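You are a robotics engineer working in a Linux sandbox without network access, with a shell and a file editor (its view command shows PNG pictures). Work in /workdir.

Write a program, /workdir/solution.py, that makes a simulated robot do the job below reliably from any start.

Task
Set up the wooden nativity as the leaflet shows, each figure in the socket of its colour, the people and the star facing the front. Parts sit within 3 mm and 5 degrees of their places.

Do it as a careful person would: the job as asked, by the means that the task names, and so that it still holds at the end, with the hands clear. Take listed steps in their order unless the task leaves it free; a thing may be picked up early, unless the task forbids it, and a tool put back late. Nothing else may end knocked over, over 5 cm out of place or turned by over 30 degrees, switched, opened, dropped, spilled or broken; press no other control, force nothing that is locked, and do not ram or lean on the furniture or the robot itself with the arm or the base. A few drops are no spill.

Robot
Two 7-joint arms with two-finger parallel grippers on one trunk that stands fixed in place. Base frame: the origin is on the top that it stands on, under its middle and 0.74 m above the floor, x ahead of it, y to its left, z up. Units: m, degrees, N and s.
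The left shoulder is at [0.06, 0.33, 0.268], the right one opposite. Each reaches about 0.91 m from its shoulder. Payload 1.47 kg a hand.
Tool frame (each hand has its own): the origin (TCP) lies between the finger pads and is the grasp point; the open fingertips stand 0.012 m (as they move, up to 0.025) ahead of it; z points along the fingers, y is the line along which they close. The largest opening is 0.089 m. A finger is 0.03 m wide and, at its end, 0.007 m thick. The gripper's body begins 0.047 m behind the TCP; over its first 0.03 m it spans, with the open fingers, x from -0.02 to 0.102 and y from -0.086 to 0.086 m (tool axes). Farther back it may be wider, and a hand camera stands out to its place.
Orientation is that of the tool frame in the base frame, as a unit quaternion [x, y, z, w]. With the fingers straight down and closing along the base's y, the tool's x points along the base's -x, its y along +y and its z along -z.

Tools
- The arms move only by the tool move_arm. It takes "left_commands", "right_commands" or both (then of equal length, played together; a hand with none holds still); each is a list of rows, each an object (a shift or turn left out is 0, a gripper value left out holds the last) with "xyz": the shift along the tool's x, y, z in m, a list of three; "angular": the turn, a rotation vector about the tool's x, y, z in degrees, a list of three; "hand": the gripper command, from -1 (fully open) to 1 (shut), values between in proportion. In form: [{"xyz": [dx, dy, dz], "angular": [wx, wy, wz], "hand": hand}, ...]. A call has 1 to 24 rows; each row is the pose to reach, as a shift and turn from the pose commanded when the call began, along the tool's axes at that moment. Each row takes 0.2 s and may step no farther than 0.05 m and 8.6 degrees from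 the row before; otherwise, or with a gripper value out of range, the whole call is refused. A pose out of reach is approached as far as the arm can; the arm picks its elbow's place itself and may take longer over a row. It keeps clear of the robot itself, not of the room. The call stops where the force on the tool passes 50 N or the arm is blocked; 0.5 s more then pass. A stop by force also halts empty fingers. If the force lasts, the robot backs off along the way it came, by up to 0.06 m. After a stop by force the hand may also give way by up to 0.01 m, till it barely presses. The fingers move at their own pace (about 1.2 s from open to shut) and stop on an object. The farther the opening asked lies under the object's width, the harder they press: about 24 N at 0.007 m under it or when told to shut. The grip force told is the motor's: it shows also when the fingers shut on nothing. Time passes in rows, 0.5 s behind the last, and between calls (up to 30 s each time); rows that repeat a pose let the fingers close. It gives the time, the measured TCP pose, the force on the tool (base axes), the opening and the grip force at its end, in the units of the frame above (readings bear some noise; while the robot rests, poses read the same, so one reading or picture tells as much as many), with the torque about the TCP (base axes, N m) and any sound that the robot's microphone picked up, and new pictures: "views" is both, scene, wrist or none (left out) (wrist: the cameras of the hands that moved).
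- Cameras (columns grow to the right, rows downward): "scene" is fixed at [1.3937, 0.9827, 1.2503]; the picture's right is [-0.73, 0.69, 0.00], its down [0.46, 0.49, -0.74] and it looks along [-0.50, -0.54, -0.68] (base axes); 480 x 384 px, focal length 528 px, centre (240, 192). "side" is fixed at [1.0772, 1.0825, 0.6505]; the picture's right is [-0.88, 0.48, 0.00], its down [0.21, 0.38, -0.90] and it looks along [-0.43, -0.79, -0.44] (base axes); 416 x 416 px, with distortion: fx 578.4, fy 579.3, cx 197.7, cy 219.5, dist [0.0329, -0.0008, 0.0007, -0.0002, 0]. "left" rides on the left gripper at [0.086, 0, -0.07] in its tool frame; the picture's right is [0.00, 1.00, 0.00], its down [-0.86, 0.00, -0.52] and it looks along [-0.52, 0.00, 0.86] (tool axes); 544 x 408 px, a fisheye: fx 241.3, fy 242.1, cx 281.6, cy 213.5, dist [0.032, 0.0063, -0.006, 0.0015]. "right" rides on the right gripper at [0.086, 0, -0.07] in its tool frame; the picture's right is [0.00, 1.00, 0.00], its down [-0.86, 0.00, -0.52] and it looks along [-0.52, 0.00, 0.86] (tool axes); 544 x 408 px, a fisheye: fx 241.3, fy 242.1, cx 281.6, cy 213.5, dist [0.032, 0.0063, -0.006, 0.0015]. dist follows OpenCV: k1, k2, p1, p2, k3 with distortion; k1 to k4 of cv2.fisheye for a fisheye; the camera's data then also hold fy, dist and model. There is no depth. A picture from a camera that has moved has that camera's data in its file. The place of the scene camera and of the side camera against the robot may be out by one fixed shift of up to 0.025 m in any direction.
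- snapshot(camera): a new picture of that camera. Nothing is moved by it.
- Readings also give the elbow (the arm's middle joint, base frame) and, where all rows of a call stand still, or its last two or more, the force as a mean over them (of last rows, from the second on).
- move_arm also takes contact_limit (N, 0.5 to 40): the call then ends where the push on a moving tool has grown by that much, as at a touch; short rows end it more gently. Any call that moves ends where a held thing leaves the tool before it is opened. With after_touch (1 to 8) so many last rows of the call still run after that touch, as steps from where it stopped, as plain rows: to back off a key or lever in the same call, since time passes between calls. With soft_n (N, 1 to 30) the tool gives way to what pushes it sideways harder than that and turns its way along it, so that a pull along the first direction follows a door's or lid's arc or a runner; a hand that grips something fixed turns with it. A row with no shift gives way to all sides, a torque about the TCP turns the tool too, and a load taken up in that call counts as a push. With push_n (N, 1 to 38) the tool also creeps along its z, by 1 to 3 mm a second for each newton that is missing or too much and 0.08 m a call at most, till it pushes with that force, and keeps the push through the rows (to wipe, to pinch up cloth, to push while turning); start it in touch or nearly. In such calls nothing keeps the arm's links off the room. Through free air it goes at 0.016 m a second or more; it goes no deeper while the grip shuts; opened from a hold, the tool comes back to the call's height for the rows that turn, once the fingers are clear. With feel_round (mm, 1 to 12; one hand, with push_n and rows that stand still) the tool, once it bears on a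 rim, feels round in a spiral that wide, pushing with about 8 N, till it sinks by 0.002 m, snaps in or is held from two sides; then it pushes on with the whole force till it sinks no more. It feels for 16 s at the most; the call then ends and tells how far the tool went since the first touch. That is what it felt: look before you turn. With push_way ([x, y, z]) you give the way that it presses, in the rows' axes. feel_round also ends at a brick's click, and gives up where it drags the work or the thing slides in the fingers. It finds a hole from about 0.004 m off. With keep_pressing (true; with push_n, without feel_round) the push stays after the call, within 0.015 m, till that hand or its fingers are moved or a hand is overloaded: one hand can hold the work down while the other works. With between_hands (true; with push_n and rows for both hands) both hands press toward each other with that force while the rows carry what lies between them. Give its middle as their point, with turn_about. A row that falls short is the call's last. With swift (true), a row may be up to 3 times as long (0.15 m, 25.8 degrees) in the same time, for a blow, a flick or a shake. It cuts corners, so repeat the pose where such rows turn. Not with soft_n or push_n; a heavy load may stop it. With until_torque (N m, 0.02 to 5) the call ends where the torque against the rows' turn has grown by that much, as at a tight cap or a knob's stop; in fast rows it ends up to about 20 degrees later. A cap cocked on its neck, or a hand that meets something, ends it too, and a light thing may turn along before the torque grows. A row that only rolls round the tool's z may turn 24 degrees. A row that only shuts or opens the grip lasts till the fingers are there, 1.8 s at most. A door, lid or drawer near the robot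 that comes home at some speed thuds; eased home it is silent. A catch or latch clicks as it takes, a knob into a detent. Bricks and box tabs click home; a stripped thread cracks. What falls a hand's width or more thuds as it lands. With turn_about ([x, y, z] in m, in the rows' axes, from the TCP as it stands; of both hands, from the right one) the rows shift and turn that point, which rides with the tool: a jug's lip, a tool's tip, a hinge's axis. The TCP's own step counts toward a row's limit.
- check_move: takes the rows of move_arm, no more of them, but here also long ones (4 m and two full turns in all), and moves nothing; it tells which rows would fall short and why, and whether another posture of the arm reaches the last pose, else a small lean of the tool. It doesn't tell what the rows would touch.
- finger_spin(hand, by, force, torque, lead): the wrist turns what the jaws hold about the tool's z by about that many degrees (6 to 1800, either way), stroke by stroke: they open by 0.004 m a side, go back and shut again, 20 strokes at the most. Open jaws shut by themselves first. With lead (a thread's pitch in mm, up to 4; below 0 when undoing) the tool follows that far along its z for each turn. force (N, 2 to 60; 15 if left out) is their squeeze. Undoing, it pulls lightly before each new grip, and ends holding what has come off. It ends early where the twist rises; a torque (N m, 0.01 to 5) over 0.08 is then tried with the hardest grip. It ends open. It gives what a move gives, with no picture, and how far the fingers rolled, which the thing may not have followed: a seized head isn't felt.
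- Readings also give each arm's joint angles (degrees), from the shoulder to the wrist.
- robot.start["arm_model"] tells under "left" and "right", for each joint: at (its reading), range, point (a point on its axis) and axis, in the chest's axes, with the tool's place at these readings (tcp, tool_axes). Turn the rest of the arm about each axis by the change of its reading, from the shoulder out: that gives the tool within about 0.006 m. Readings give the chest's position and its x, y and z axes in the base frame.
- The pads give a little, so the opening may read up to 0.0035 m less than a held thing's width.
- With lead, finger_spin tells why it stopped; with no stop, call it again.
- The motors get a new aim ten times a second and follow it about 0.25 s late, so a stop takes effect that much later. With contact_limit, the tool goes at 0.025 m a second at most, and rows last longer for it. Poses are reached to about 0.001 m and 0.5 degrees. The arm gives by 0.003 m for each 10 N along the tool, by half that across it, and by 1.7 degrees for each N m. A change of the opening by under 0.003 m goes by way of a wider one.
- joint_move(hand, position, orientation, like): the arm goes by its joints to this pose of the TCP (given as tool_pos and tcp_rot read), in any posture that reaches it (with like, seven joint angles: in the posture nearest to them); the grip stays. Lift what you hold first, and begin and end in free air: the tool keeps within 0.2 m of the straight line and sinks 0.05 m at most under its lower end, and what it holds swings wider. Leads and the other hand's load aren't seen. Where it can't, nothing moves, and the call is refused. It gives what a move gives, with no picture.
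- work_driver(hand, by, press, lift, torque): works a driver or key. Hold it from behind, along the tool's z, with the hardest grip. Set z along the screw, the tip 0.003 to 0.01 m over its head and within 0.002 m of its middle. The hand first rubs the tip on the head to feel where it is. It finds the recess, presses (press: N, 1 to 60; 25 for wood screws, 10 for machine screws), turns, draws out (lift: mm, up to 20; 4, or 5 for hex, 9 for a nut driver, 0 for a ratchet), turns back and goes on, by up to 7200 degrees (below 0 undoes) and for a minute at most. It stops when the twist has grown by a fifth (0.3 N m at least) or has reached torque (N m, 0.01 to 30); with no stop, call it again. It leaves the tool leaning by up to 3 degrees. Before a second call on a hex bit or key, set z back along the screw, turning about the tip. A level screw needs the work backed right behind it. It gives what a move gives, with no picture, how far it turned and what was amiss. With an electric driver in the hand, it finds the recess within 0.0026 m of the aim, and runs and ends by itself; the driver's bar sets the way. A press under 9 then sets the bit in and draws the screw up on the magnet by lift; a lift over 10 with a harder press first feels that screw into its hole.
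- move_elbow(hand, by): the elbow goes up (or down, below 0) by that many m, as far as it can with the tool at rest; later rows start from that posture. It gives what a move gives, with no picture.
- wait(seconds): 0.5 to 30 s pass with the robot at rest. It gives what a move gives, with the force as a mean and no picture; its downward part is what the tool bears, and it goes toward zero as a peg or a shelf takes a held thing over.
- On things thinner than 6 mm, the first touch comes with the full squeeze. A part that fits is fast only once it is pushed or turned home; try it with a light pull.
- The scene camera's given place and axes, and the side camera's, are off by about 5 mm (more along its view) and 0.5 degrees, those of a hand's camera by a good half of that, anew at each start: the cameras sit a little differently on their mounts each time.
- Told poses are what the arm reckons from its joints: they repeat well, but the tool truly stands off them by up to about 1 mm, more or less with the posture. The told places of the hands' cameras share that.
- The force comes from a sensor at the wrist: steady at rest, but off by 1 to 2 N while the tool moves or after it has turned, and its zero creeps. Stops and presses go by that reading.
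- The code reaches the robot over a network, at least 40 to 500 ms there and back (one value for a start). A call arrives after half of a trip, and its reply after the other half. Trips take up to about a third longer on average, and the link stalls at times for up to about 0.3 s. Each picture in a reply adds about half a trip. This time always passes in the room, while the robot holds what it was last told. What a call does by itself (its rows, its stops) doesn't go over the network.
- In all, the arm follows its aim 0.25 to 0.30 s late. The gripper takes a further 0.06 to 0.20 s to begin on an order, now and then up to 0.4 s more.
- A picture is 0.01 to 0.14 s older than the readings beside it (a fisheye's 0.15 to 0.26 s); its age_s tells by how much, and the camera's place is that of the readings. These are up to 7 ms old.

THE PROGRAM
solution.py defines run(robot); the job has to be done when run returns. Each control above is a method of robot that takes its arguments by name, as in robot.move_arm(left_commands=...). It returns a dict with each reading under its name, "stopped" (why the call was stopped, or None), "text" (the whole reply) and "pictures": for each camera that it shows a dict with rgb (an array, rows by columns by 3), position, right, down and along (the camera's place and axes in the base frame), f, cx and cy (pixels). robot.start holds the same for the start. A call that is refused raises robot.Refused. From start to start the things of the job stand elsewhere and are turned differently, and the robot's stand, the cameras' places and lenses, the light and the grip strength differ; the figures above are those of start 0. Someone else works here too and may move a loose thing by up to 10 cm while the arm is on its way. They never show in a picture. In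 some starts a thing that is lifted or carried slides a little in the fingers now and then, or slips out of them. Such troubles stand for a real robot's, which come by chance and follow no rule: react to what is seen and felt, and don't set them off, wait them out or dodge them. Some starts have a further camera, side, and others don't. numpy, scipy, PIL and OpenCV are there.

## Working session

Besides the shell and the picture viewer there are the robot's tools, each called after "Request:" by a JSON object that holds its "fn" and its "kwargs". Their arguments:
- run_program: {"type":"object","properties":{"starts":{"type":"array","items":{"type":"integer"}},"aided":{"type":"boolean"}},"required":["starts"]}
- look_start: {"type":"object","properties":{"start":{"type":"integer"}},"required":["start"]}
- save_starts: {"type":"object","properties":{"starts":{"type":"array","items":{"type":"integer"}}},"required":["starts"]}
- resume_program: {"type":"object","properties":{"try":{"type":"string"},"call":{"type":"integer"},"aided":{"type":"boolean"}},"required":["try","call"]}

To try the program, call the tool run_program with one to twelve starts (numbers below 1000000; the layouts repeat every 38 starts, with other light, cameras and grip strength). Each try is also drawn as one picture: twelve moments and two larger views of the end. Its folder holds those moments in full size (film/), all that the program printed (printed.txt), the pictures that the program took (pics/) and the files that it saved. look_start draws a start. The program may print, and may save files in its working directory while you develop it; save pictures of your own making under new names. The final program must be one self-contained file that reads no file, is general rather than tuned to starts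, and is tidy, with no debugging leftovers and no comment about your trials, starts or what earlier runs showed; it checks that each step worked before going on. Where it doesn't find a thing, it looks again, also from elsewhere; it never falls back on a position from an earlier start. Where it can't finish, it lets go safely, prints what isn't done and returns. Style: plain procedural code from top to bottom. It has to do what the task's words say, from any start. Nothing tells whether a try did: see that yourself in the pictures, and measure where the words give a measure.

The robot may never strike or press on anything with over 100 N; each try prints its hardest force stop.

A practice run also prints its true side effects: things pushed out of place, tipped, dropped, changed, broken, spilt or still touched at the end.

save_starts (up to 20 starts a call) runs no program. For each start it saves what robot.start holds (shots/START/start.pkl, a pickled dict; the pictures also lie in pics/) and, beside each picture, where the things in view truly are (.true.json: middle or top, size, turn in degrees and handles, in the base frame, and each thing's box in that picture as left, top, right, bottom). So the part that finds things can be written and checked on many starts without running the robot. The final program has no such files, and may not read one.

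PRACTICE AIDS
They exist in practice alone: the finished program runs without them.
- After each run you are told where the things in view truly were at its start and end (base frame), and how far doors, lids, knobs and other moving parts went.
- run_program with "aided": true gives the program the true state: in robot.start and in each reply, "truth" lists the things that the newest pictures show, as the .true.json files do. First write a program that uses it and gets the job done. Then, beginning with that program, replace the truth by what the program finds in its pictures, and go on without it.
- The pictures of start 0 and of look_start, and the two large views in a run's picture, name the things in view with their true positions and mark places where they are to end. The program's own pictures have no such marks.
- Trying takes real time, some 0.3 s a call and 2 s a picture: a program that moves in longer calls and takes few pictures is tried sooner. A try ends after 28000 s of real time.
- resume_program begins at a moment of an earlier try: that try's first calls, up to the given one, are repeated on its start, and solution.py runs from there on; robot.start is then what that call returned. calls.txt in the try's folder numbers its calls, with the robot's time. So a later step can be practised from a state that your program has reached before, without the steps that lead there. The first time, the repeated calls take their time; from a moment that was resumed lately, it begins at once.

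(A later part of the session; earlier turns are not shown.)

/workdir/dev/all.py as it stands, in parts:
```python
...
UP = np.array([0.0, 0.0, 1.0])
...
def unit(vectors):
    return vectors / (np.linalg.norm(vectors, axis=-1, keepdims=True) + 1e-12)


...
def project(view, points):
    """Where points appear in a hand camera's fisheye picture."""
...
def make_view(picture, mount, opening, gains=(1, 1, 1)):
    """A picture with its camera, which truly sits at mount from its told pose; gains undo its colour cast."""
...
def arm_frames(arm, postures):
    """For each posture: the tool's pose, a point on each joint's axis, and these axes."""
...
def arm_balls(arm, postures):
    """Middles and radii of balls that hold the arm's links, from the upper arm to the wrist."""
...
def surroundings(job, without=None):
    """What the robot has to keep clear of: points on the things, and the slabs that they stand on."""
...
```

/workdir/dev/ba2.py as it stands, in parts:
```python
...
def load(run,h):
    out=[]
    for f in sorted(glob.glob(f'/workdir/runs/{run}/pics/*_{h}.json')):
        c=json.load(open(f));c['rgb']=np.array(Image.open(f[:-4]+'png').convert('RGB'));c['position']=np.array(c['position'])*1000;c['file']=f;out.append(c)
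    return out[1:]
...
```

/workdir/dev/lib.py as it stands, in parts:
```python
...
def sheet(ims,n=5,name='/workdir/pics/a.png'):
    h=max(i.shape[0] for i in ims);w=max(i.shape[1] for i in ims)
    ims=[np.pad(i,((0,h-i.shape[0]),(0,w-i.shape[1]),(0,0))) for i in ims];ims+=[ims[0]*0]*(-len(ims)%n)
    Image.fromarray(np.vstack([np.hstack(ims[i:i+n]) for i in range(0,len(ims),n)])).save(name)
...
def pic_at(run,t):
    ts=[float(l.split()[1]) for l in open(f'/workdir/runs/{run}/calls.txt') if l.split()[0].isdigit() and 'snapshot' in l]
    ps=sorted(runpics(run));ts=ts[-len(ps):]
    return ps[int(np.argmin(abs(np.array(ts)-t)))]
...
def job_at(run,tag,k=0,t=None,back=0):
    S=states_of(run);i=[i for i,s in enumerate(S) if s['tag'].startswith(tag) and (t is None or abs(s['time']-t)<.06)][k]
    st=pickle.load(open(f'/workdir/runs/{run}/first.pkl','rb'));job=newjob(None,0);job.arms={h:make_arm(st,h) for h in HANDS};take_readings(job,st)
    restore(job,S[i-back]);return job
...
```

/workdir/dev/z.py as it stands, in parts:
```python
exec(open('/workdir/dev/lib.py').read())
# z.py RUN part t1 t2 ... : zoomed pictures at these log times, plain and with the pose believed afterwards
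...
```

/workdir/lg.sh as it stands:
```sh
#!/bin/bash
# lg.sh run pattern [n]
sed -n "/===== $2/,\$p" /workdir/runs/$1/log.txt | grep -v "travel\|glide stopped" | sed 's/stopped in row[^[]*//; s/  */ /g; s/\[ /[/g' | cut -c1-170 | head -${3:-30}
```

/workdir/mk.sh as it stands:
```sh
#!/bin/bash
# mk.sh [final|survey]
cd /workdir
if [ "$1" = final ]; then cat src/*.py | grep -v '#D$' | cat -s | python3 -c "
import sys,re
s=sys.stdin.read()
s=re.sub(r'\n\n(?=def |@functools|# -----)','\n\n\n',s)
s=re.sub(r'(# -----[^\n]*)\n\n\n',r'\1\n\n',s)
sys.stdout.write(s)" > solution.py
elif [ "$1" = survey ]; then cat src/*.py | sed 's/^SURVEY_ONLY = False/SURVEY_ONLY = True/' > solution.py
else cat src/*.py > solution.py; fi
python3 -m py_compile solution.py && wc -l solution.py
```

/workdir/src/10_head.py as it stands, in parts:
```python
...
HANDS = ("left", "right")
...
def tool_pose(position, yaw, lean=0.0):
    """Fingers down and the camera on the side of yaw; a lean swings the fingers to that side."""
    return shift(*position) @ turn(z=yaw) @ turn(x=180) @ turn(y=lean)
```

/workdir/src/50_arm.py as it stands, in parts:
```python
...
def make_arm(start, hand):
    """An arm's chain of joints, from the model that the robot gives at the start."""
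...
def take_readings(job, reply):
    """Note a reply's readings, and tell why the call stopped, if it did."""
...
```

View /workdir/pics/a.png

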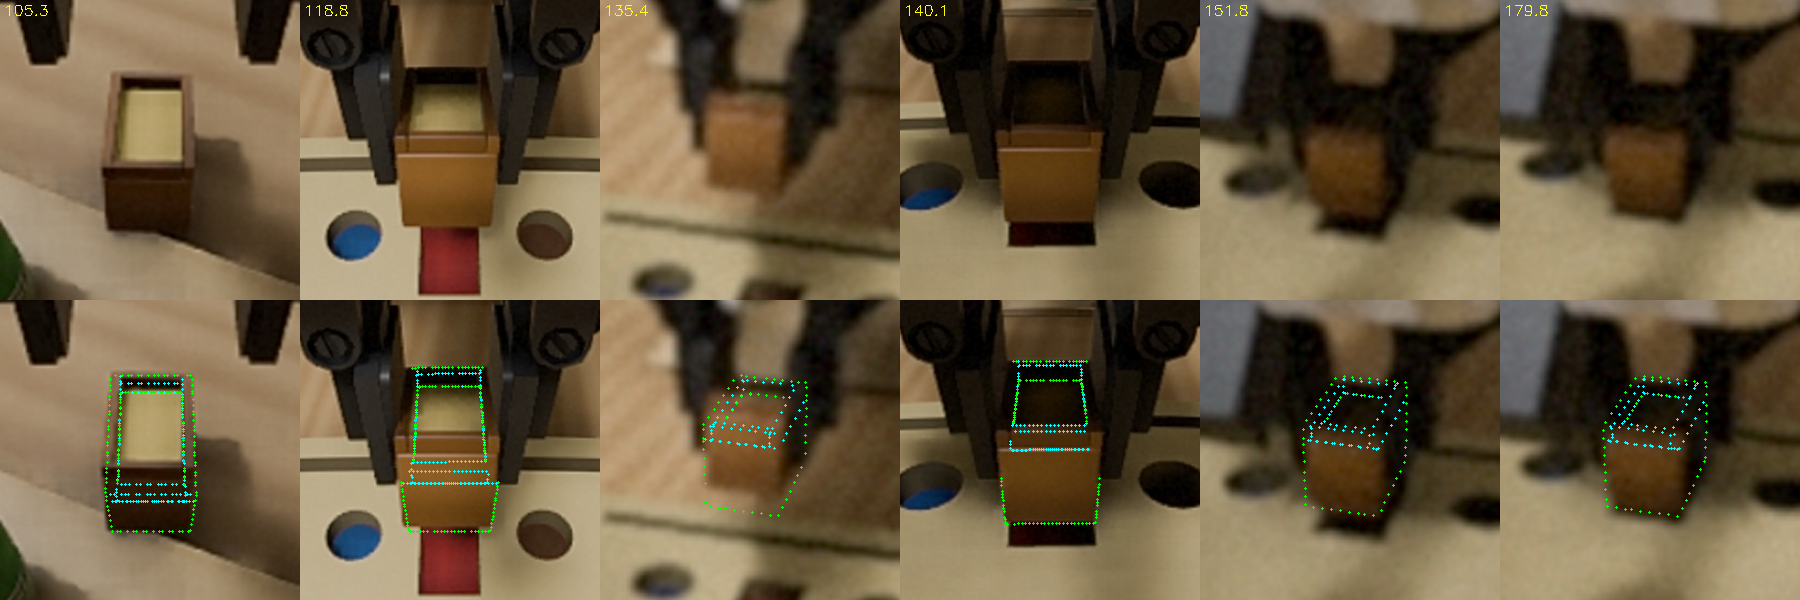

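```bash
cd /workdir && ./lg.sh 017_start68 "left fence 0" 62 | cut -c1-200
```

```text
 596.4 ===== left fence 0
 596.4 off left fence 285.37 86.87
 596.4 plan right final 8 [-0. -0. 60.78] [0. 0. -1.] [-1. 0. 0.] 2 2.2511163 [0. 0.]
 604.7 see left fence [0.28 -0.34 0. ] [0. -0. 0.04] sup 0.72 113 plain inf rival 0.75
 611.4 shut 8.2 -0.0 -0.22 [-0.3 -0.5 0.1]
 614.3 lifted 8.2 [0.2 -0.2 -0.3]
 620.8 plinth [1.53 -0.54 -0.05 -0.01 0.08 -0.43] 0.68 176
 620.8 held [-0.29 -0.04 0.02 0. -0.11 -0.01] 0.57 90 | slid [-0.51 -0.04 1.15] [0. -1.47 -0.01] 0.61 1
 624.6 plinth [-0.36 -0.12 -0.17 -0.11 -0.09 0.24] 0.66 165
 624.6 held [0.09 0.01 0.01 0. -0.03 -0. ] 0.2 45 | slid [0.03 0.01 -2.88] [0. 7.09 -0. ] 0.24 1
 629.6 insert 0 [0.04 0.38 0.72] [0. -0.02 0.2 ] [0.2 0. 0.8]
 633.1 ===== left fence 1
 637.1 plinth [0.94 0.25 0.32 -0. -0.17 -0.05] 0.7 201
 637.1 see left fence [-0.09 -0.72 0.5 ] [-0.07 0.28 0.4 ] sup 0.59 150 plain inf rival 0.63
 645.1 plinth [-0.99 -0.04 0.28 -0.08 -0.1 0.01] 0.81 417
 649.6 plinth [2.22 2.14 1.62 -0.26 0.17 0.35] 0.49 188
 654.9 plinth [1.44 -0.19 0.5 0.17 0.03 -0.35] 0.71 176
 654.9 free [395.63 -105.81 105.92] 67.17 0.23 48924.07 | standing 0.56 11799.9
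 654.9 search left fence [395.63 -105.81 105.92] -138.9 67.17 sup 0.23 265.15 col 1.3 plain inf
 675.2 free [430.84 -8.62 10.91] 20.72 0.42 22259.74 | standing 0.57 17283.33
 675.2 search left fence [430.84 -8.62 10.91] 0.36 20.72 sup 0.42 696.9 col 1.7 plain inf
 683.8 plinth [-1.09 0.09 0.06 0.08 -0.19 0.13] 0.77 422
 689.1 plinth [-0.05 -0.29 0.65 -0.06 -0.08 -0.06] 0.75 215
 693.5 plinth [-0.51 -0.24 0.51 -0.06 -0.07 -0.23] 0.84 132
 693.5 free [387.15 -88.46 113.57] 80.66 0.26 45208.35 | standing 0.52 14967.49
 693.5 search left fence [387.15 -88.46 113.57] -144.98 80.66 sup 0.26 313.95 col 1.23 plain inf
 710.0 free [493.86 2.68 5.06] 57.31 0.14 18424.92 | standing 0.51 21169.94
 710.0 search left fence [431.81 -10.64 10.14] 1.46 18.03 sup 0.51 670.65 col 1.68 plain inf
 719.1 plinth [-0. 0.27 0.14 0.17 -0.16 0.04] 0.78 454
 724.4 plinth [0.27 -0.49 0.23 -0. -0.12 -0.13] 0.75 223
 728.8 plinth [-0.21 -0.87 0.4 -0.07 -0.12 -0.26] 0.84 121
 728.8 free [380.46 -84.82 104.71] 76.65 0.22 40227.9 | standing 0.49 14981.07
 728.8 search left fence [380.46 -84.82 104.71] -145.98 76.65 sup 0.22 379.65 col 1.36 plain inf
 744.0 free [431.66 -25.56 8.1 ] 0.69 0.67 20026.24 | standing 0.49 21345.39
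 744.0 search left fence [432.15 -10.5 10.35] 1.17 18.41 sup 0.49 692.3 col 1.67 plain inf
 744.0 TROUBLE left fence it is not to be seen
 744.0 ===== left fence 2
 751.0 plinth [-0.77 0.01 -1.24 0.02 0.13 -0.06] 0.77 425
 757.1 plinth [0.85 -0.78 0.11 0.02 -0.06 -0.11] 0.83 79
 763.0 plinth [0.23 -0.38 0.32 -0.05 -0.1 -0.21] 0.85 145
 763.0 free [428.91 -11.1 9.18] 16.96 0.4 18861.79 | standing 0.41 19020.87
 763.0 search left fence [428.86 -11.05 9.16] 1.51 17.05 sup 0.41 657.0 col 1.56 plain inf
 763.0 off left fence 14.56 17.02
 763.0 plan right final 8 [0. 0. 60.78] [0. -0. -1.] [1. 0. 0.] 2 2.618281 [0. 0.]
 774.3 plinth [2.47 -0.17 0.69 -0.02 -0.11 -0.04] 0.67 258
 774.3 see left fence [-0.55 1.57 0.14] [1.05 0.19 0.25] sup 0.4 185 plain inf rival 0.37
 774.3 TROUBLE left fence it is no longer where it was
 774.3 ===== left fence 3
 780.2 plinth [-0.29 0.19 0.13 -0.03 -0.15 -0.02] 0.74 453
 786.0 plinth [0.56 -0.24 0.87 -0.07 -0.21 0.02] 0.65 236
 791.3 plinth [0.57 -0.42 0.61 0.02 -0.15 -0.06] 0.83 98
 791.3 free [408.02 -20.23 31.83] 80.81 0.31 19985.59 | standing 0.43 19791.9
 791.3 search left fence [434.1 -10.6 9.79] 1.82 17.47 sup 0.43 600.1 col 1.83 plain inf
 791.3 off left fence 14.75 17.5
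 791.3 plan left final 8 [0. 0. 60.78] [0. -0. -1.] [1. 0. 0.] 2 3.4110014 [0. 0.]
 802.8 plinth [-1.29 -0.05 0.48 -0.06 -0.08 0.17] 0.75 272
 802.8 see left fence [-0.87 -0.97 -0.32] [-2.38 1.21 0.13] sup 0.56 109 plain inf rival 0.49
 809.7 shut 9.4 -0.27 0.85 [0.3 -2.9 0. ]
 812.8 lifted 8.2 [-0.1 -0.1 -0.2]
 817.1 plinth [-0.57 0.94 1.83 0.16 0.36 -2.68] 0.31 227
 817.1 held [0.32 -0.12 0.02 0.01 0.11 -0.01] 0.65 87 | slid [-0.4 -0.12 1.79] [0.01 0.79 -0.01] 0.74 1
 823.3 plinth [0.4 10.44 1.59 0.01 -0.02 0.59] 0.83 272
```

```bash
cd /workdir && sed -n 1,330p src/20_shapes.py | sed -n 150,330p; cat src/25_hand.py
```

```text
                   lengths=lengths[edge] / counts[edge])

    random = np.random.default_rng(0)
    weights = areas * ~flat
    face = random.choice(len(areas), int(np.clip(weights.sum() / 12, 400, 1500)),
                         p=weights / weights.sum())
    points = np.einsum("ij,ijk->ik", random.dirichlet([1, 1, 1], len(face)), corners[face])
    skin = Record(points=points, normals=normals[face], paints=paints[face], area=weights.sum())
    for i in np.flatnonzero(flat):
        a, b, c = corners[i]
        u, v, height = np.linalg.solve(np.c_[b - a, c - a, normals[i]], (points - a).T)
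        skin.paints[(u > 0) & (v > 0) & (u + v < 1) & (abs(height) < 1)] = paints[i]

    cloud = np.r_[corners.reshape(-1, 3), edges.points, points]
    low, high = cloud.min(0), cloud.max(0)
    middle, radius = (low + high) / 2, np.linalg.norm(high - low) / 2
    cloud = cloud[np.argsort(-np.linalg.norm((cloud - middle) / (high - low), axis=1))]
    cells = np.round((cloud - middle) / max(6, radius / 14))
    return Record(corners=corners, normals=normals, solid=corners[~flat], edges=edges, skin=skin,
                  cloud=cloud[np.unique(cells, axis=0, return_index=True)[1]],
                  low=low, high=high, middle=middle, radius=radius)


def person(robe, trim, extras):
    body = lathe([(0, 0), (11.4, 0), (12.1, 0.8), (12.1, 14.6), (12.1, 16.2), (12.1, 19.3),
                  (12.1, 21), (12.1, 34.2), (10, 42), (6, 46.3), (0, 46.3)],
                 [robe] * 3 + [trim, "black", trim] + [robe] * 4)
    eyes = [on_round(ring(x, 55.3, 1.1, 6), 9.2, "black", "skin") for x in (-3.3, 3.3)]
    bib = [(0, 23), (2.1, 23.9), (3, 26), (2.3, 28.4), (4.5, 33.7), (0, 33.71)]
    bib += [(-x, z) for x, z in bib[-2:0:-1]]
    return make_shape([body, ball(9, (0, 0, 54), "skin"), on_round(bib, 12.3, "skin", robe)]
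                      + eyes + extras)


def king(robe, trim):
    crown = [(0, 58.5), (7.5, 58.5), (9.8, 68), (0, 68)]
    return person(robe, trim, [lathe(crown, "gold", sides=8)])


def angel():
    wing = board([(3, 26), (17, 31), (19, 51), (3, 42.5)], 11, 13.5, "gold")
    halo = lathe([(0, 62.5), (8.3, 62.5), (8.3, 64.8), (0, 64.8)], "gold")
    return person("white", "gold", [wing, mirrored(wing, (-1, 1, 1)), halo])


def animal(back, eye, paint, facing):
    legs = [(-18, 12), (-11, 12), (-10, 23), (5, 23), (6, 12), (13, 12)]
    marks = [on_front(oblong(-11.6, 3.4, 25.4, 36.9), -7, "red", paint),
             on_front(oblong(-11.6, 3.4, 31.6, 33.7), -7 - LIFT, "gold", "red"),
             on_front(ring(*eye, 1, 6), -7, "black", paint)]
    solids = [block(-21, 21, -9, 9, 0, 12, "green"), board(legs + back, -7, 7, paint)]
    solids += marks + [mirrored(mark, (1, -1, 1)) for mark in marks]
    return make_shape(solids if facing > 0 else [mirrored(s, (-1, 1, 1)) for s in solids])


def manger():
    rims = [block(x, x + 2.8, -19, 19, 24, 29, "brown") for x in (-12, 9.2)]
    rims += [block(-9.2, 9.2, y, y + 2.8, 24, 29, "brown") for y in (-19, 16.2)]
    return make_shape(rims + [block(-12, 12, -19, 19, 0, 24, "brown"),
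                              on_top(oblong(-9.2, 9.2, -16.2, 16.2), 24, "hay", "brown")])


def baby():
    quarter = np.linspace(0, np.pi / 2, 4)
    profile = [(max(4 * np.sin(a), 0.1), 4 - 4 * np.cos(a)) for a in quarter]
    profile = [(0, 0)] + profile + [(radius, 14.3 - z) for radius, z in profile[::-1]] + [(0, 14.3)]
    bundle = []
    for corners, paint, _ in lathe(profile, "pink", sides=16):
        corners = moved(turn(z=11.25), corners)
        bundle.append((corners + np.sign(corners.round(6)) * (4, 11.6, 0), paint, None))
    marks = [on_top(oblong(-5, 5, y - 0.75, y + 0.75), 14.3, "red", "pink") for y in (-3, -8)]
    marks.append(on_top(ring(0, 8, 5.5), 14.3, "skin", "pink"))
    return make_shape([bundle, ball(5.1, (0, 8, 13.2), "skin")] + marks)


def fence():
    solids = [block(-28, 28, -4, 4, 0, 17.7, "brown")]
    solids += [block(x, x + 8, -4, 4, 17.7, 55.5, "brown") for x in (-28, -4, 20)]
    solids += [block(x, x + 16, -4, 4, z, z + 8, "brown") for x in (-20, 4) for z in (27, 44)]
    return make_shape(solids)


def wall():
    hills = [(-79, 30), (79, 30), (79, 44), (66, 56), (48, 42), (13, 73), (-19, 40), (-47, 64)]
    return make_shape([
        block(-80, 80, -4, 4, 0, 98, "white"),
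        on_front(oblong(-79, 79, 13, 97), -4, "night", "white"),
        on_front(hills, -4 - LIFT, "hill", "night"),
        on_front(oblong(-79, 79, 13, 30), -4 - LIFT, "green", "green"),
        on_front([(-55, 55.5), (-37, 55.5), (-47, 64.5)], -4 - 2 * LIFT, "white", "night"),
        on_front([(4, 63), (13, 65), (25, 62), (13, 73.5)], -4 - 2 * LIFT, "white", "night")])


def post():
    return make_shape([lathe(
        [(0, 0), (7.3, 0), (8, 0.8), (8, 22), (6.5, 26), (8, 32), (8, 79), (6.5, 85), (8, 89),
         (8, 98), (3, 98), (3, 114.5), (2, 116), (0, 116)], ["red"] * 10 + ["peg"] * 3)])


def roof():
    holes = [on_top(ring(x, -33, 3.6), 6, "hole", "straw") for x in (-72, 72)]
    under = [patch(ring(x, -33, 3.6), lambda u, v: (u, -66 - v, -LIFT), "hole", "straw")
             for x in (-72, 72)]
    return make_shape([block(-98, 98, -47, 47, 0, 6, "straw")] + holes + under)


def gable():
    solids = [block(-84, 84, -9, 9, 0, 8, "red"),
              board([(-62, 8), (62, 8), (62, 12), (9, 42), (-9, 42), (-62, 12)], -7, 7, "white"),
              lathe([(0, 42), (2.8, 42), (2.8, 51.5), (1.8, 53), (0, 53)], "peg")]
    solids += [on_top(ring(x, 0, 4), 8, "hole", "red") for x in (-72, 72)]
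    for x, paint in ((-31, "red"), (0, "blue"), (31, "red")):
        solids.append(on_front(ring(x, 16, 5.8, 12), -7, paint, "white"))
        solids += [on_front(ring(x + leaf, 16, 3, 4), -7, "green", "white") for leaf in (-9, 9)]
    return make_shape(solids)


def star():
    points = ring(0, 0, 1, 10)[:, ::-1] * (-1, 1) * np.tile([15.5, 6.7], 5)[:, None] + (0, 28.5)
    cap = lathe([(0, 0), (8.3, 0), (8.3, 13), (3, 16), (3, 21), (0, 21)], "gold")
    return make_shape([cap, board(points, -2.5, 2.5, "gold")])


def sockets_of_plinth():
    slots = [(0, 78, 80.5, 4.5), (-121, 78, 28.5, 4.5), (121, 78, 28.5, 4.5), (0, 32, 12.5, 19.5),
             (-121, 22, 21.5, 9.5), (121, 22, 21.5, 9.5), (-118, -56, 21.5, 9.5)]
    return ([oblong(x - a, x + a, y - b, y + b) for x, y, a, b in slots]
            + [ring(x, 40, 12.55, 28) for x in (-41, 41)] + [ring(x, 8, 8.5) for x in (-72, 72)]
            + [ring(x, -56, 12.55, 28) for x in (-48, 40, 85, 130)])


def plinth():
    shape = make_shape([block(-160, 160, -95, 95, 0, 20, "sand")]
                       + [on_top(hole, 20, "hole", "sand") for hole in sockets_of_plinth()])
    shape.edges.lengths *= shape.edges.flat  # The outer edges are rounded: only the sockets are fitted.
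    return shape


def rack():
    """The tray of the stable's parts, with its rack and with the block under the roof."""
    return make_shape([block(x0, x1, y0, y1, 0, top, "tray") for x0, x1, y0, y1, top in SLABS["rack"]])


def leaflet():
    sheet = block(-210, 210, 0, 2, 7, 313, "paper")
    return make_shape([[(moved(turn(x=-LEAFLET_LEAN), corners), *paints) for corners, *paints in sheet]])


def all_shapes():
    hat = [(0, 60), (12, 60), (12, 62), (7, 62), (6.3, 67), (0, 67)]
    cap = [(0, 57), (9.2, 57), (7.9, 63), (2, 70), (0, 70)]
    return {
        "plinth": plinth(), "leaflet": leaflet(), "rack": rack(),
        "manger": manger(), "baby": baby(),
        "mother": person("blue", "white", [lathe(hat, "white")]),
        "father": person("brown", "gold", [lathe(cap, "red")]), "angel": angel(),
        "red king": king("red", "gold"), "green king": king("green", "white"),
        "purple king": king("purple", "gold"),
        "ox": animal([(14.6, 26), (22.5, 27), (25.3, 32), (23.7, 36), (20.3, 42), (23.2, 49),
                      (17.5, 44), (14.6, 44.7), (10.6, 48), (10.6, 42), (2.7, 43.2), (-17, 39.4),
                      (-20.5, 33.4)], (19, 35.8), "orange", 1),
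        "donkey": animal([(14, 33), (17, 37.2), (23.6, 34), (26.2, 38.4), (18.6, 48.2), (18.7, 56),
                          (15, 49), (13.5, 49.5), (11, 55), (10.4, 45), (4.5, 37.7), (-16, 37.5),
                          (-19.5, 32.2)], (19.2, 42.7), "grey", -1),
        "llama": animal([(15, 31.3), (16.2, 54), (23.3, 55.3), (24, 59.2), (16.5, 63.8),
                         (15.2, 70.5), (13, 63.2), (9.7, 61.3), (7.7, 38.4), (-15, 37.3),
                         (-20, 40.4), (-19, 26.3)], (17.2, 59.3), "cream", 1),
        "fence": fence(), "wall": wall(), "post": post(), "roof": roof(), "gable": gable(),
        "star": star()}


# ---------------------------------------------------------------- the hand

WIDEST = 88.8
OFF_CENTRE = 0.4  # Squeezing fingers hold a thing this far along the tool's y.
CAMERA = shift(86, 0, -70) @ turn(y=-31.15) @ turn(z=90)


def fingertip(opening):
    """How far the fingertips stand ahead of the TCP: the fingers swing on 55 mm links."""
    return np.sqrt(55 ** 2 - (opening / 2 - 8.9) ** 2) - 30


def hand_boxes(opening):
    """Middles and half sizes of boxes that hold the fingers, body and camera, in tool axes."""
    pad, tip = opening / 2, fingertip(opening)
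    knuckle, bend = 53 + 0.39 * opening, -32 - 0.37 * opening
    finger = [(-15, 15, pad, pad + 7, tip - 13, tip), (-15, 15, pad, pad + 14, tip - 42, tip - 13),
              (-14, 14, pad + 1, pad + 26, tip - 56, tip - 42),
              (-8, 8, pad + 10, (pad + 26 + knuckle) / 2, bend - 10, tip - 50),
              (-8, 8, 40, knuckle, bend - 20, bend + 7)]
    boxes = finger + [(x0, x1, -y1, -y0, z0, z1) for x0, x1, y0, y1, z0, z1 in finger]
    boxes += [(-27, 27, -52, 52, -80, -45), (-37, 37, -51, 51, -150, -80),
              (-59, -30, -18, 18, -117, -77), (68, 108, -17, 17, -100, -61), (35, 85, -8, 8, -126, -86)]
    boxes = np.array(boxes, float).reshape(-1, 3, 2)
    return boxes.mean(2), (boxes[..., 1] - boxes[..., 0]) / 2


@functools.cache
def hand_shape(opening):
    """The hand as a shape that hides what it holds."""
    return make_shape([block(*np.c_[middle - half - (1, 0, 1), middle + half + (1, 0, 1)].ravel(), "black")
                       for middle, half in zip(*hand_boxes(opening)) if middle[0] < 50])
```

```bash
cd /workdir && ./lg.sh 017_start59 "llama 0" 52 | cut -c1-170; echo; ./lg.sh 017_start67 "llama 0" 70 | grep "plan\|see\|=====" | head -16
```

```text
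1233.4 ===== llama 0
1233.4 off llama 497.3 0.45
1233.4 plan left VIA0 14 [1. 0. 46.97] [0. -0. -1.] [1. 0. 0.] 192 11.567165 [0. 0. 0. 0.]
1241.7 see llama [-0.06 0.01 0. ] [-0. 0. 0.29] sup 0.63 131 plain inf rival 0.43
1248.4 shut 14.1 -0.14 0.07 [0.1 -0.3 0.2]
1251.5 lifted 14.1 [-0.1 -0.4 -0.4]
1253.4 plinth [0.67 -0.55 -0.36 -0.03 -0.02 -0.3 ] 0.75 67
1253.4 held [0.66 0.05 0.06 -0.01 -0.05 0. ] 0.39 70 | slid [-0.67 0.01 10.71] [0. -9.52 -0. ] 0.46 1
1257.6 plinth [-0.73 0.18 0.14 0.03 -0.05 -0.38] 0.68 16
1257.6 held [0.09 0.03 -0. -0. 0.02 0. ] 0.22 67 | slid [0.2 -0.13 10.47] [0. -13.77 -0. ] 0.27 1
1260.6 insert 0 [0.05 -0.07 -0. ] [0.11 0.04 0.03] [0. 0. 0.3]
1264.7 ===== llama 1
1266.7 see llama [1.14 0.15 0. ] [-0. -0. 0.43] sup 0.59 185 plain inf rival 0.41
1266.7 off llama 274.32 44.37
1266.7 plan right final 14 [-6.48 0. 44.96] [0.5 -0. -0.87] [0.87 0. 0.5 ] 3 5.5048537 [0. 0.]
1275.7 see llama [-2.2 0.46 0. ] [-0. 0. -0.09] sup 0.72 124 plain inf rival 0.53
1282.5 shut 14.1 0.64 0.09 [0.1 0.2 0.3]
1285.6 lifted 14.1 [0.1 0.2 -0.2]
1292.2 plinth [-1.37 -4. -0.44 -0.15 -0.02 0.16] 0.66 220
1292.2 held [0.79 -0. 0.05 -0. 0.11 -0. ] 0.51 42 | slid [-0.06 -0.01 0.58] [-0. -2.27 -0. ] 0.76 1
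1299.7 plinth [1.26 -0.57 -0.79 -0.01 -0.06 -0.12] 0.51 244
1299.7 held [0.92 -0.02 0.03 0. 0.08 0. ] 0.68 127 | slid [0.58 -0.03 -0.18] [0. -2.05 0. ] 0.72 2
1303.7 TROUBLE llama it met something
1303.7 ===== llama 2
1307.0 plinth [-0.01 0.5 -0.25 -0.02 0.06 0.14] 0.59 222
1307.0 held [-0.16 -0.01 0.04 0. 0.02 -0. ] 0.69 45 | slid [-1.04 0. 1.07] [0. -0.04 -0. ] 0.74 1
1311.2 plinth [-0.47 -0.53 -0.74 -0.08 -0.06 -0.21] 0.5 210
1311.2 held [-0.62 0.01 0.01 -0. -0.05 -0. ] 0.58 48 | slid [-1.6 -0.01 1.01] [0. -0.35 -0. ] 0.67 1
1314.2 insert 0 [0.29 -0.04 0.7 ] [-0.08 -0.02 0.08] [-0.3 0.1 1.6]
1325.6 see llama [-0.71 2.26 0. ] [0. -0. 1.09] sup 0.67 180 plain inf rival 0.43
1325.6 off llama 114.22 1.2
1325.6 plan right final 14 [-2.87 0. 46.46] [0.26 -0. -0.97] [0.97 0. 0.26] 12 2.5618794 [0. 0.]
1331.6 see llama [0.44 -0.12 0. ] [-0. -0. -0.78] sup 0.72 127 plain inf rival 0.53
1338.8 shut 14.1 -0.47 0.35 [0.2 0.2 -0.1]
1341.9 lifted 14.1 [-0.1 0.1 -0.3]
1343.4 plinth [0.6 0.26 -0.39 -0.19 -0.02 0.05] 0.58 217
1343.4 held [-0.08 -0.03 -0.05 0. -0.07 -0. ] 0.42 63 | slid [1.16 -0.04 -1.4 ] [0. -0.7 -0. ] 0.51 1
1347.1 TROUBLE llama it met something
1347.1 ===== llama 3
1351.2 plinth [-0.12 -0.17 -0.13 -0.06 -0.08 0.09] 0.51 226
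1351.2 held [0.44 -0.03 -0.02 0. 0.18 -0. ] 0.7 64 | slid [1.07 -0.03 -0.37] [0. -0.53 -0. ] 0.74 1
1356.2 plinth [-0.08 0.32 -0.42 -0.05 0.01 -0.05] 0.57 192
1356.2 held [0.46 -0.02 0.02 0. 0.01 -0. ] 0.46 63 | slid [1.04 -0.03 -0.31] [0. -0.65 -0. ] 0.52 1
1359.6 insert 0 [-0.08 -0.49 0.5 ] [-0.03 0.02 -0.16] [0. -0.4 0.2]
1366.9 see llama [-0.28 0.17 -0. ] [0. -0. -0.13] sup 0.63 182 plain inf rival 0.47
1366.9 off llama 114.77 0.11
1366.9 plan right final 14 [-2.87 0. 46.46] [0.26 -0. -0.97] [0.97 0. 0.26] 8 2.6173272 [0. 0.]
1371.9 see llama [0.59 -0.12 0. ] [-0. -0. -0.88] sup 0.7 110 plain inf rival 0.62
1378.8 shut 14.1 -0.17 0.22 [0.1 0. 0.3]
1381.9 lifted 14.1 [0.1 0.2 -0.2]
1383.2 plinth [-0.49 -0.63 -0.27 -0.12 -0.1 0.37] 0.62 209
1383.2 held [-0.12 -0.04 -0.07 0. -0.12 -0. ] 0.62 62 | slid [0.78 -0.05 -1.11] [0. -0.57 -0. ] 0.69 1

1010.9 ===== llama 0
1010.9 plan left VIA0 14 [1. 0. 51.97] [0. -0. -1.] [1. 0. 0.] 24 7.738066 [0. 0.]
1016.9 see llama [1.03 -0.7 -0. ] [-0. -0. 0.81] sup 0.57 125 plain inf rival 0.46
1035.7 ===== llama 1
1037.5 see llama [-0.12 -1.05 -0. ] [0. -0. 0.46] sup 0.55 199 plain inf rival 0.42
1037.5 plan left VIA0 14 [1. 0. 46.97] [0. -0. -1.] [1. 0. 0.] 6 4.783045 [0. 0.]
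1040.8 see llama [-0.08 0.68 -0. ] [0. 0. -0.18] sup 0.6 128 plain inf rival 0.46
1058.9 ===== llama 2
1060.6 see llama [1.1 -0.24 -0. ] [0. 0. 0.11] sup 0.57 197 plain inf rival 0.42
1060.6 plan left VIA0 14 [1. 0. 46.97] [0. -0. -1.] [1. 0. 0.] 6 4.7844973 [0. 0.]
1063.9 see llama [0.08 0.02 -0. ] [-0. 0. -0.21] sup 0.58 129 plain inf rival 0.46
1082.1 ===== llama 3
1083.8 see llama [0.08 -0.61 -0. ] [0. 0. 0.22] sup 0.56 197 plain inf rival 0.42
1083.8 plan left VIA0 14 [1. 0. 46.97] [0. -0. -1.] [1. 0. 0.] 6 4.767067 [0. 0.]
1087.1 see llama [0.25 -0.3 -0. ] [-0. 0. 1.02] sup 0.55 127 plain inf rival 0.46
1105.3 ===== llama 4
```

```bash
cd /workdir && sed -n '/===== star 0/,/===== llama 2/p' runs/017_start59/log.txt | grep -v "held\|lifted\|shut" | sed 's/  */ /g; s/\[ /[/g' | cut -c1-150; timeout 100 python3 - <<'EOF'
exec(open('/workdir/dev/lib.py').read())
run='017_start59'
ims=[]
for t in (1233.4,1266.7,1292.2,1299.7,1307,1343.4):
    c,h,f=pic_at(run,t+.2);im=np.array(Image.open(f[:-4]+'png').convert('RGB'))[::-1,::-1].copy();cv2.putText(im,f'{t} {h}',(5,20),0,.6,(255,255,0),2);ims.append(im)
sheet(ims,3)
EOF
```

```text
1179.9 ===== star 0
1179.9 off star 277.49 6.11
1179.9 plan right final 5 [-0. -0. 46.63] [0. 0. -1.] [-1. 0. 0.] 2 1.6932327 [0. 0.]
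1179.9 travel right [533. -269. 150.] [7. 7. 0. 123. 0. 51. -77.] 6 4.0 3
1183.9 travel right [533. -269. 120.] [7. 10. 0. 124. 0. 46. -77.] 0 1.1 3
1186.3 see star [-0.31 0.05 0. ] [0. 0. 0.53] sup 0.68 77 plain inf rival 0.61
1196.2 travel right [502. -34. 265.] [34. 11. 0. 98. -0. 71. -56.] 1 1.6 8
1197.8 plinth [0.38 -0.19 -0.04 -0.09 0. -0.04] 0.72 183
1201.6 plinth [-0.21 -0.05 0.06 -0.21 -0.03 -0.04] 0.75 199
1206.0 insert 0 [-0.15 -0.65 0.05] [-0.04 -0.37 -0.15] [-0.2 -0.1 0. ]
1209.7 ===== star 1
1209.7 travel right [468. -34. 238.] [41. -7. 0. 131. -33. 37. -115.] 7 2.5 2
1212.2 plinth [-0.42 1.02 0.14 0.01 0.01 0.15] 0.81 132
1212.2 see star [-0.25 0.11 -0.51] [0.18 -0.74 -3.42] sup 0.66 124 plain inf rival 0.69
1212.2 travel right [468. -35. 280.] [35. -10. 7. 128. -28. 43. -121.] 0 1.8 5
1214.0 travel right [489. -65. 251.] [28. -5. -0. 124. 17. 46. 132.] 8 6.0 5
1222.3 plinth [0.45 -0.72 -0.01 -0.1 -0.04 -0.23] 0.8 126
1222.3 travel right [535. -43. 251.] [25. 30. -0. 71. 13. 94. 39.] 0 3.4 8
1225.7 plinth [0.48 -0.05 -0.8 -0.06 -0.24 0.03] 0.75 294
1225.7 travel right [505. -1. 251.] [42. 29. 0. 73. -13. 93. -42.] 0 3.2 8
1228.9 plinth [0.15 0.36 0.32 -0.05 -0.01 0.13] 0.67 179
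1228.9 free [501.96 -34.33 153.31] 0.38 0.73 6322.42 | standing 0.68 6261.21
1228.9 search star [502.08 -34.46 153.99] 91.87 0.11 sup 0.68 297.15 col 1.69 plain inf
1228.9 travel right [506. -34. 227.] [29. 28. -0. 77. 9. 92. 26.] 0 4.5 8
1233.4 plinth [0.01 0.04 -0.52 -0.01 -0.18 0.2 ] 0.73 298
1233.4 see star [0.7 0.06 0.09] [-0.43 0.66 -0.95] sup 0.74 130 plain inf rival 0.4
1233.4 off star 0.19 1.28
1233.4 ===== llama 0
1233.4 off llama 497.3 0.45
1233.4 plan left VIA0 14 [1. 0. 46.97] [0. -0. -1.] [1. 0. 0.] 192 11.567165 [0. 0. 0. 0.]
1233.4 travel right [370. -470. 290.] [-24. -27. -0. 132. -0. 75. 1.] 0 3.4 8
1236.8 travel left [575. 345. 120.] [-2. 16. -0. 115. -0. 49. 88.] 0 2.8 8
1241.7 see llama [-0.06 0.01 0. ] [-0. 0. 0.29] sup 0.63 131 plain inf rival 0.43
1251.5 travel left [673. 100. 112.] [21. 43. -0. 74. -0. 63. 66.] 0 1.9 8
1253.4 plinth [0.67 -0.55 -0.36 -0.03 -0.02 -0.3 ] 0.75 67
1257.6 plinth [-0.73 0.18 0.14 0.03 -0.05 -0.38] 0.68 16
1260.6 insert 0 [0.05 -0.07 -0. ] [0.11 0.04 0.03] [0. 0. 0.3]
1264.7 ===== llama 1
1264.7 travel left [691. 100. 136.] [20. 46. -0. 65. -0. 69. 20.] 0 2.0 4
1266.7 see llama [1.14 0.15 0. ] [-0. -0. 0.43] sup 0.59 185 plain inf rival 0.41
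1266.7 off llama 274.32 44.37
1266.7 plan right final 14 [-6.48 0. 44.96] [0.5 -0. -0.87] [0.87 0. 0.5 ] 3 5.5048537 [0. 0.]
1266.7 travel left [370. 470. 290.] [-24. -27. -0. 132. -0. 75. 1.] 0 4.0 8
1270.7 travel right [669. 94. 110.] [-6. 63. 59. 80. -68. 39. 22.] 4 2.9 8
1275.7 see llama [-2.2 0.46 0. ] [-0. 0. -0.09] sup 0.72 124 plain inf rival 0.53
1285.6 travel right [667. 94. 210.] [-4. 51. 56. 78. -49. 44. 13.] 2 1.8 8
1287.4 travel right [567. -160. 210.] [8. 10. 0. 112. 35. 59. -101.] 2 3.6 8
1291.0 travel right [567. -160. 118.] [9. 18. 0. 116. 41. 48. -110.] 3 1.2 8
1292.2 plinth [-1.37 -4. -0.44 -0.15 -0.02 0.16] 0.66 220
1292.2 travel left [600. -30. 220.] [24. 32. -0. 79. 32. 67. 87.] 1 4.6 4
1299.7 plinth [1.26 -0.57 -0.79 -0.01 -0.06 -0.12] 0.51 244
1303.7 glide stopped stopped in row 11 (right hand): the force on the tool changed by as much as was asked; the [-0.2 -0.2 0.8]
1303.7 TROUBLE llama it met something
1303.7 ===== llama 2
```

View /workdir/pics/a.png

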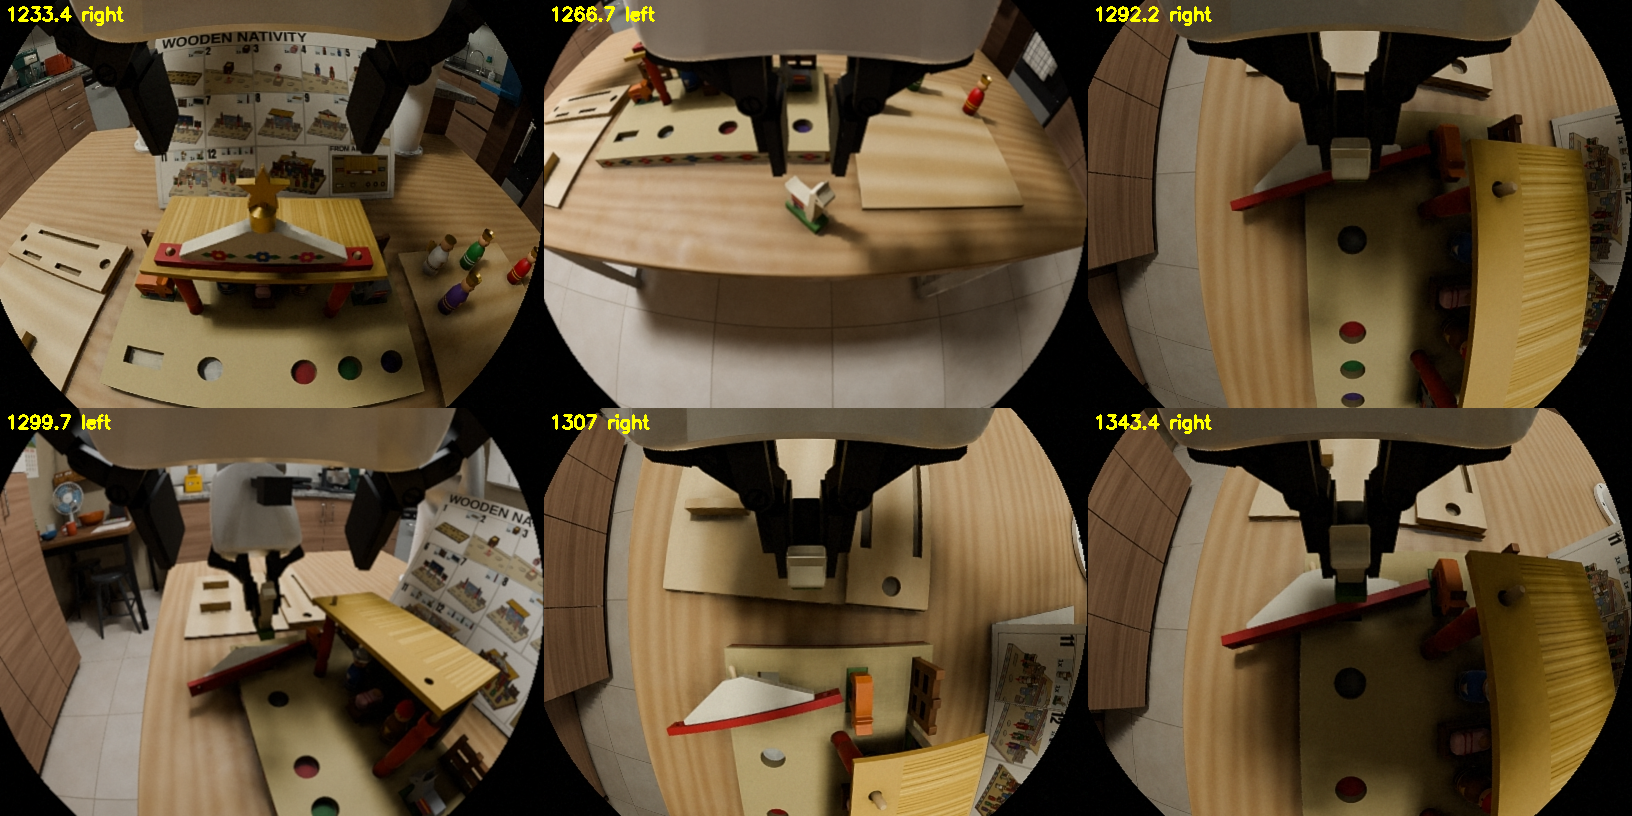

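```bash
cd /workdir && timeout 100 python3 - <<'EOF'
exec(open('/workdir/dev/lib.py').read())
run='017_start59'
a=job_at(run,'travel right',t=1270.7);b=job_at(run,'see llama',t=1275.7);c=job_at(run,'shut',t=1282.5)
arm=a.arms['right'];q0=arm.joints;q1=b.arms['right'].joints;q2=c.arms['right'].joints
print(q0,q1,q2)
room=surroundings(a)
for q in list(np.linspace(q0,q1,8)[4:])+[q2]:
    m,r=arm_balls(arm,q);d=room.tree.query(m[0])[0]-r;print(d.round())
T,p,ax=arm_frames(arm,q2);print(p[0].round(),ax[0],T[0]);print(a.things['star'].pose[:3,3])
print(np.linalg.norm(np.diff(p[0],axis=0),axis=1))
EOF
grep -n "^[0-9]* 12[6-9][0-9]\." runs/017_start59/calls.txt | cut -c1-200 | head -30
```

```text
[-24.4 -27.2   0.1 132.5  -0.1  74.6   0.8] [ -4.7  61.5  56.4  80.3 -63.9  37.9  20.6] [ -2.1  66.   50.5  80.  -68.   31.1  23.3]
[ 77.  96. 123. 156. 206. 203. 209. 225. 249. 240. 216. 225. 207. 186. 174.]
[ 62.  76. 101. 133. 182. 188. 203. 224. 208. 175. 150. 170. 149. 126. 114.]
[ 46.  56.  79. 110. 159. 175. 198. 189. 150. 117.  94. 136. 116.  94.  85.]
[ 31.  36.  57.  89. 138. 162. 178. 134.  96.  65.  50. 116. 101.  91.  91.]
[ 25.  27.  47.  79. 128. 151. 148.  99.  53.  18.   6.  61.  56.  62.  67.]
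[[  60. -330.  268.]
 [  60. -330.  268.]
 [ 327. -340.  387.]
 [ 342. -300.  357.]
 [ 559.  -58.  224.]
 [ 559.  -58.  224.]
 [ 614.   41.  175.]] [[ 0.    0.    1.  ]
 [ 0.04  1.   -0.  ]
 [ 0.91 -0.03  0.41]
 [-0.29  0.65  0.7 ]
 [ 0.44  0.74 -0.5 ]
 [-0.9   0.4  -0.2 ]
 [ 0.35  0.36 -0.86]] [[  0.6    0.72   0.35 666.5 ]
 [  0.62  -0.7    0.36  95.4 ]
 [  0.5    0.    -0.86  45.37]
 [  0.     0.     0.     1.  ]]
[503.52 -35.08 153.73]
[  0.   293.01  52.5  351.14   0.   123.21]
597:597 1260.6 s move_arm
598:598 1262.4 s move_arm
599:599 1264.7 s move_arm
600:600 1266.7 s joint_move
601:601 1267.0 s snapshot
602:602 1270.7 s joint_move
603:603 1273.6 s joint_move
604:604 1275.7 s move_arm
605:605 1276.0 s snapshot
606:606 1277.3 s move_arm
607:607 1281.0 s move_arm
608:608 1282.5 s move_arm
609:609 1283.9 s move_arm
610:610 1285.6 s move_arm
611:611 1287.4 s joint_move
612:612 1291.0 s joint_move
613:613 1292.2 s joint_move
614:614 1292.6 s snapshot
615:615 1296.8 s joint_move
616:616 1299.7 s move_arm
```

```bash
cd /workdir && cp solution.py /tmp/sol_keep.py && cat src/10_head.py src/20_shapes.py src/25_hand.py src/30_vision.py src/40_find.py src/50_arm.py > solution.py && cat >> solution.py <<'EOF'
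def run(robot):
    import pickle
    job=Record(robot=robot,arms={h:make_arm(robot.start,h) for h in HANDS});take_readings(job,robot.start)
    out=[]
    def go(h,q):
        T=arm_frames(job.arms[h],np.array(q,float))[0][0]
        try: take_readings(job,robot.joint_move(hand=h,position=(T[:3,3]/1000).tolist(),like=list(map(float,q)),orientation=Rotation.from_matrix(T[:3,:3]).as_quat().tolist()))
        except robot.Refused as e: print(h,q,e)
    def goT(h,T):
        try: take_readings(job,robot.joint_move(hand=h,position=(T[:3,3]/1000).tolist(),orientation=Rotation.from_matrix(T[:3,:3]).as_quat().tolist()))
        except robot.Refused as e: print(h,e)
    go('right',[-24,-27,0,132,0,75,1])
    goT('right',tool_pose((480,-120,400),-90,-55))
    for q in ([0,-10,0,100,0,90,0],[0,-10,0,100,90,90,0],[0,-10,0,100,-90,40,0],[20,0,-50,100,0,45,0],[20,-10,0,100,170,45,0],[35,-10,0,100,0,5,0]):
        go('left',q)
        out.append((job.arms['left'].joints,{c:robot.snapshot(camera=c)['pictures'][c] for c in ('right','side','scene')}))
    pickle.dump(({k:v for k,v in robot.start.items() if k!='pictures'},out),open('arm.pkl','wb'))
EOF
```

```text
(no output)
```

Request:
{"fn": "run_program", "kwargs": {"starts": [0]}}

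```text
start 0: the program ran to its end; ended at 37 s after 26 calls; force stops 0; side effects: none; picture: runs/018_start0/film.png
truly, at the start (base frame, m): nativity plinth middle [0.513, 0.065, 0.01], turned 90.0 degrees; painted back wall middle [0.428, -0.267, 0.057], turned 90.0 degrees; little fence middle [0.478, -0.317, 0.036], turned 90.0 degrees; stable post middle [0.453, -0.377, 0.066], turned 90.0 degrees; little fence middle [0.478, -0.217, 0.036], turned 90.0 degrees; stable post middle [0.452, -0.157, 0.066], turned 90.0 degrees; straw roof middle [0.615, -0.266, 0.031], turned 90.0 degrees; flowered gable middle [0.351, -0.26, 0.027], turned -81.0 degrees; gilt star middle [0.509, -0.151, 0.03], turned -59.0 degrees; mother figure middle [0.513, 0.37, 0.042], turned 90.0 degrees; father figure middle [0.462, 0.459, 0.042], turned 113.0 degrees; angel figure middle [0.452, 0.295, 0.042], turned 90.0 degrees; red king figure middle [0.529, 0.444, 0.042], turned 87.0 degrees; green king figure middle [0.453, 0.37, 0.042], turned 90.0 degrees; purple king figure middle [0.513, 0.295, 0.042], turned 90.0 degrees; llama figure middle [0.573, 0.447, 0.044], turned 90.0 degrees
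truly, at the end (base frame, m): nativity plinth middle [0.513, 0.065, 0.01], turned 90.0 degrees; painted back wall middle [0.428, -0.267, 0.057], turned 90.0 degrees; little fence middle [0.478, -0.317, 0.036], turned 90.0 degrees; stable post middle [0.453, -0.377, 0.066], turned 90.0 degrees; little fence middle [0.478, -0.217, 0.036], turned 90.0 degrees; stable post middle [0.452, -0.157, 0.066], turned 90.0 degrees; straw roof middle [0.615, -0.266, 0.031], turned 90.0 degrees; flowered gable middle [0.351, -0.26, 0.027], turned -81.0 degrees; gilt star middle [0.509, -0.151, 0.03], turned -59.0 degrees; mother figure middle [0.513, 0.37, 0.042], turned 90.0 degrees; father figure middle [0.462, 0.459, 0.042], turned 113.0 degrees; angel figure middle [0.452, 0.295, 0.042], turned 90.0 degrees; red king figure middle [0.529, 0.444, 0.042], turned 87.0 degrees; green king figure middle [0.453, 0.37, 0.042], turned 90.0 degrees; purple king figure middle [0.513, 0.295, 0.042], turned 90.0 degrees; llama figure middle [0.573, 0.447, 0.044], turned 90.0 degrees
```

```bash
cd /workdir && ./mk.sh && cat > dev/arm.py <<'EOF'
exec(open('/workdir/dev/lib.py').read())
st,out=pickle.load(open('/workdir/runs/018_start0/arm.pkl','rb'));arm=make_arm(st,'left');ims=[]
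for cam in sys.argv[1:]:
  for q,pics in out:
    p=pics[cam];im=(255*(np.array(p['rgb'])/255)**.8).astype('u1');R=np.c_[p['right'],p['down'],p['along']];o=np.array(p['position'])*1000
    if cam=='right':
        v=make_view(p,np.eye(4),88);pr=lambda X:project(v,X)
    else: pr=lambda X:(lambda L:L[...,:2]/L[...,2:]*p['f']+(p['cx'],p['cy']))((X-o)@R)
    m,r=arm_balls(arm,q);px=pr(m[0]);c=(px.min(0)+px.max(0))/2;s=500/((px.max(0)-px.min(0)).max()+70);M=np.array([[s,0,250-s*c[0]],[0,s,250-s*c[1]]])
    if cam=='right': M=-M+[[0,0,500],[0,0,500]]
    im=cv2.warpAffine(im,M,(500,500),flags=cv2.INTER_CUBIC);P2=lambda X:(pr(X)@M[:,:2].T+M[:,2]).round().astype(np.int32)
    for mm,rr in zip(m[0],r):
        d=unit(mm-o);a=unit(np.cross(d,UP));b=np.cross(d,a);t=np.linspace(0,6.3,40)[:,None]
        cv2.polylines(im,[P2(mm+rr*(a*np.cos(t)+b*np.sin(t)))],1,(0,200,0),1)
    T,pts,ax=arm_frames(arm,q)
    for j,col in ((1,(255,0,0)),(3,(255,0,0)),(5,(255,0,0))): cv2.arrowedLine(im,*map(tuple,P2(np.array([pts[0,j],pts[0,j]+100*ax[0,j]]))),col,1)
    cv2.line(im,*map(tuple,P2(np.array([pts[0,4],pts[0,4]-342*ax[0,4]]))),(0,0,255),1)
    ims.append(im)
sheet(ims,4 if len(ims)>6 else 3)
EOF
timeout 100 python3 dev/arm.py right scene
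```

```text
1990 solution.py
```

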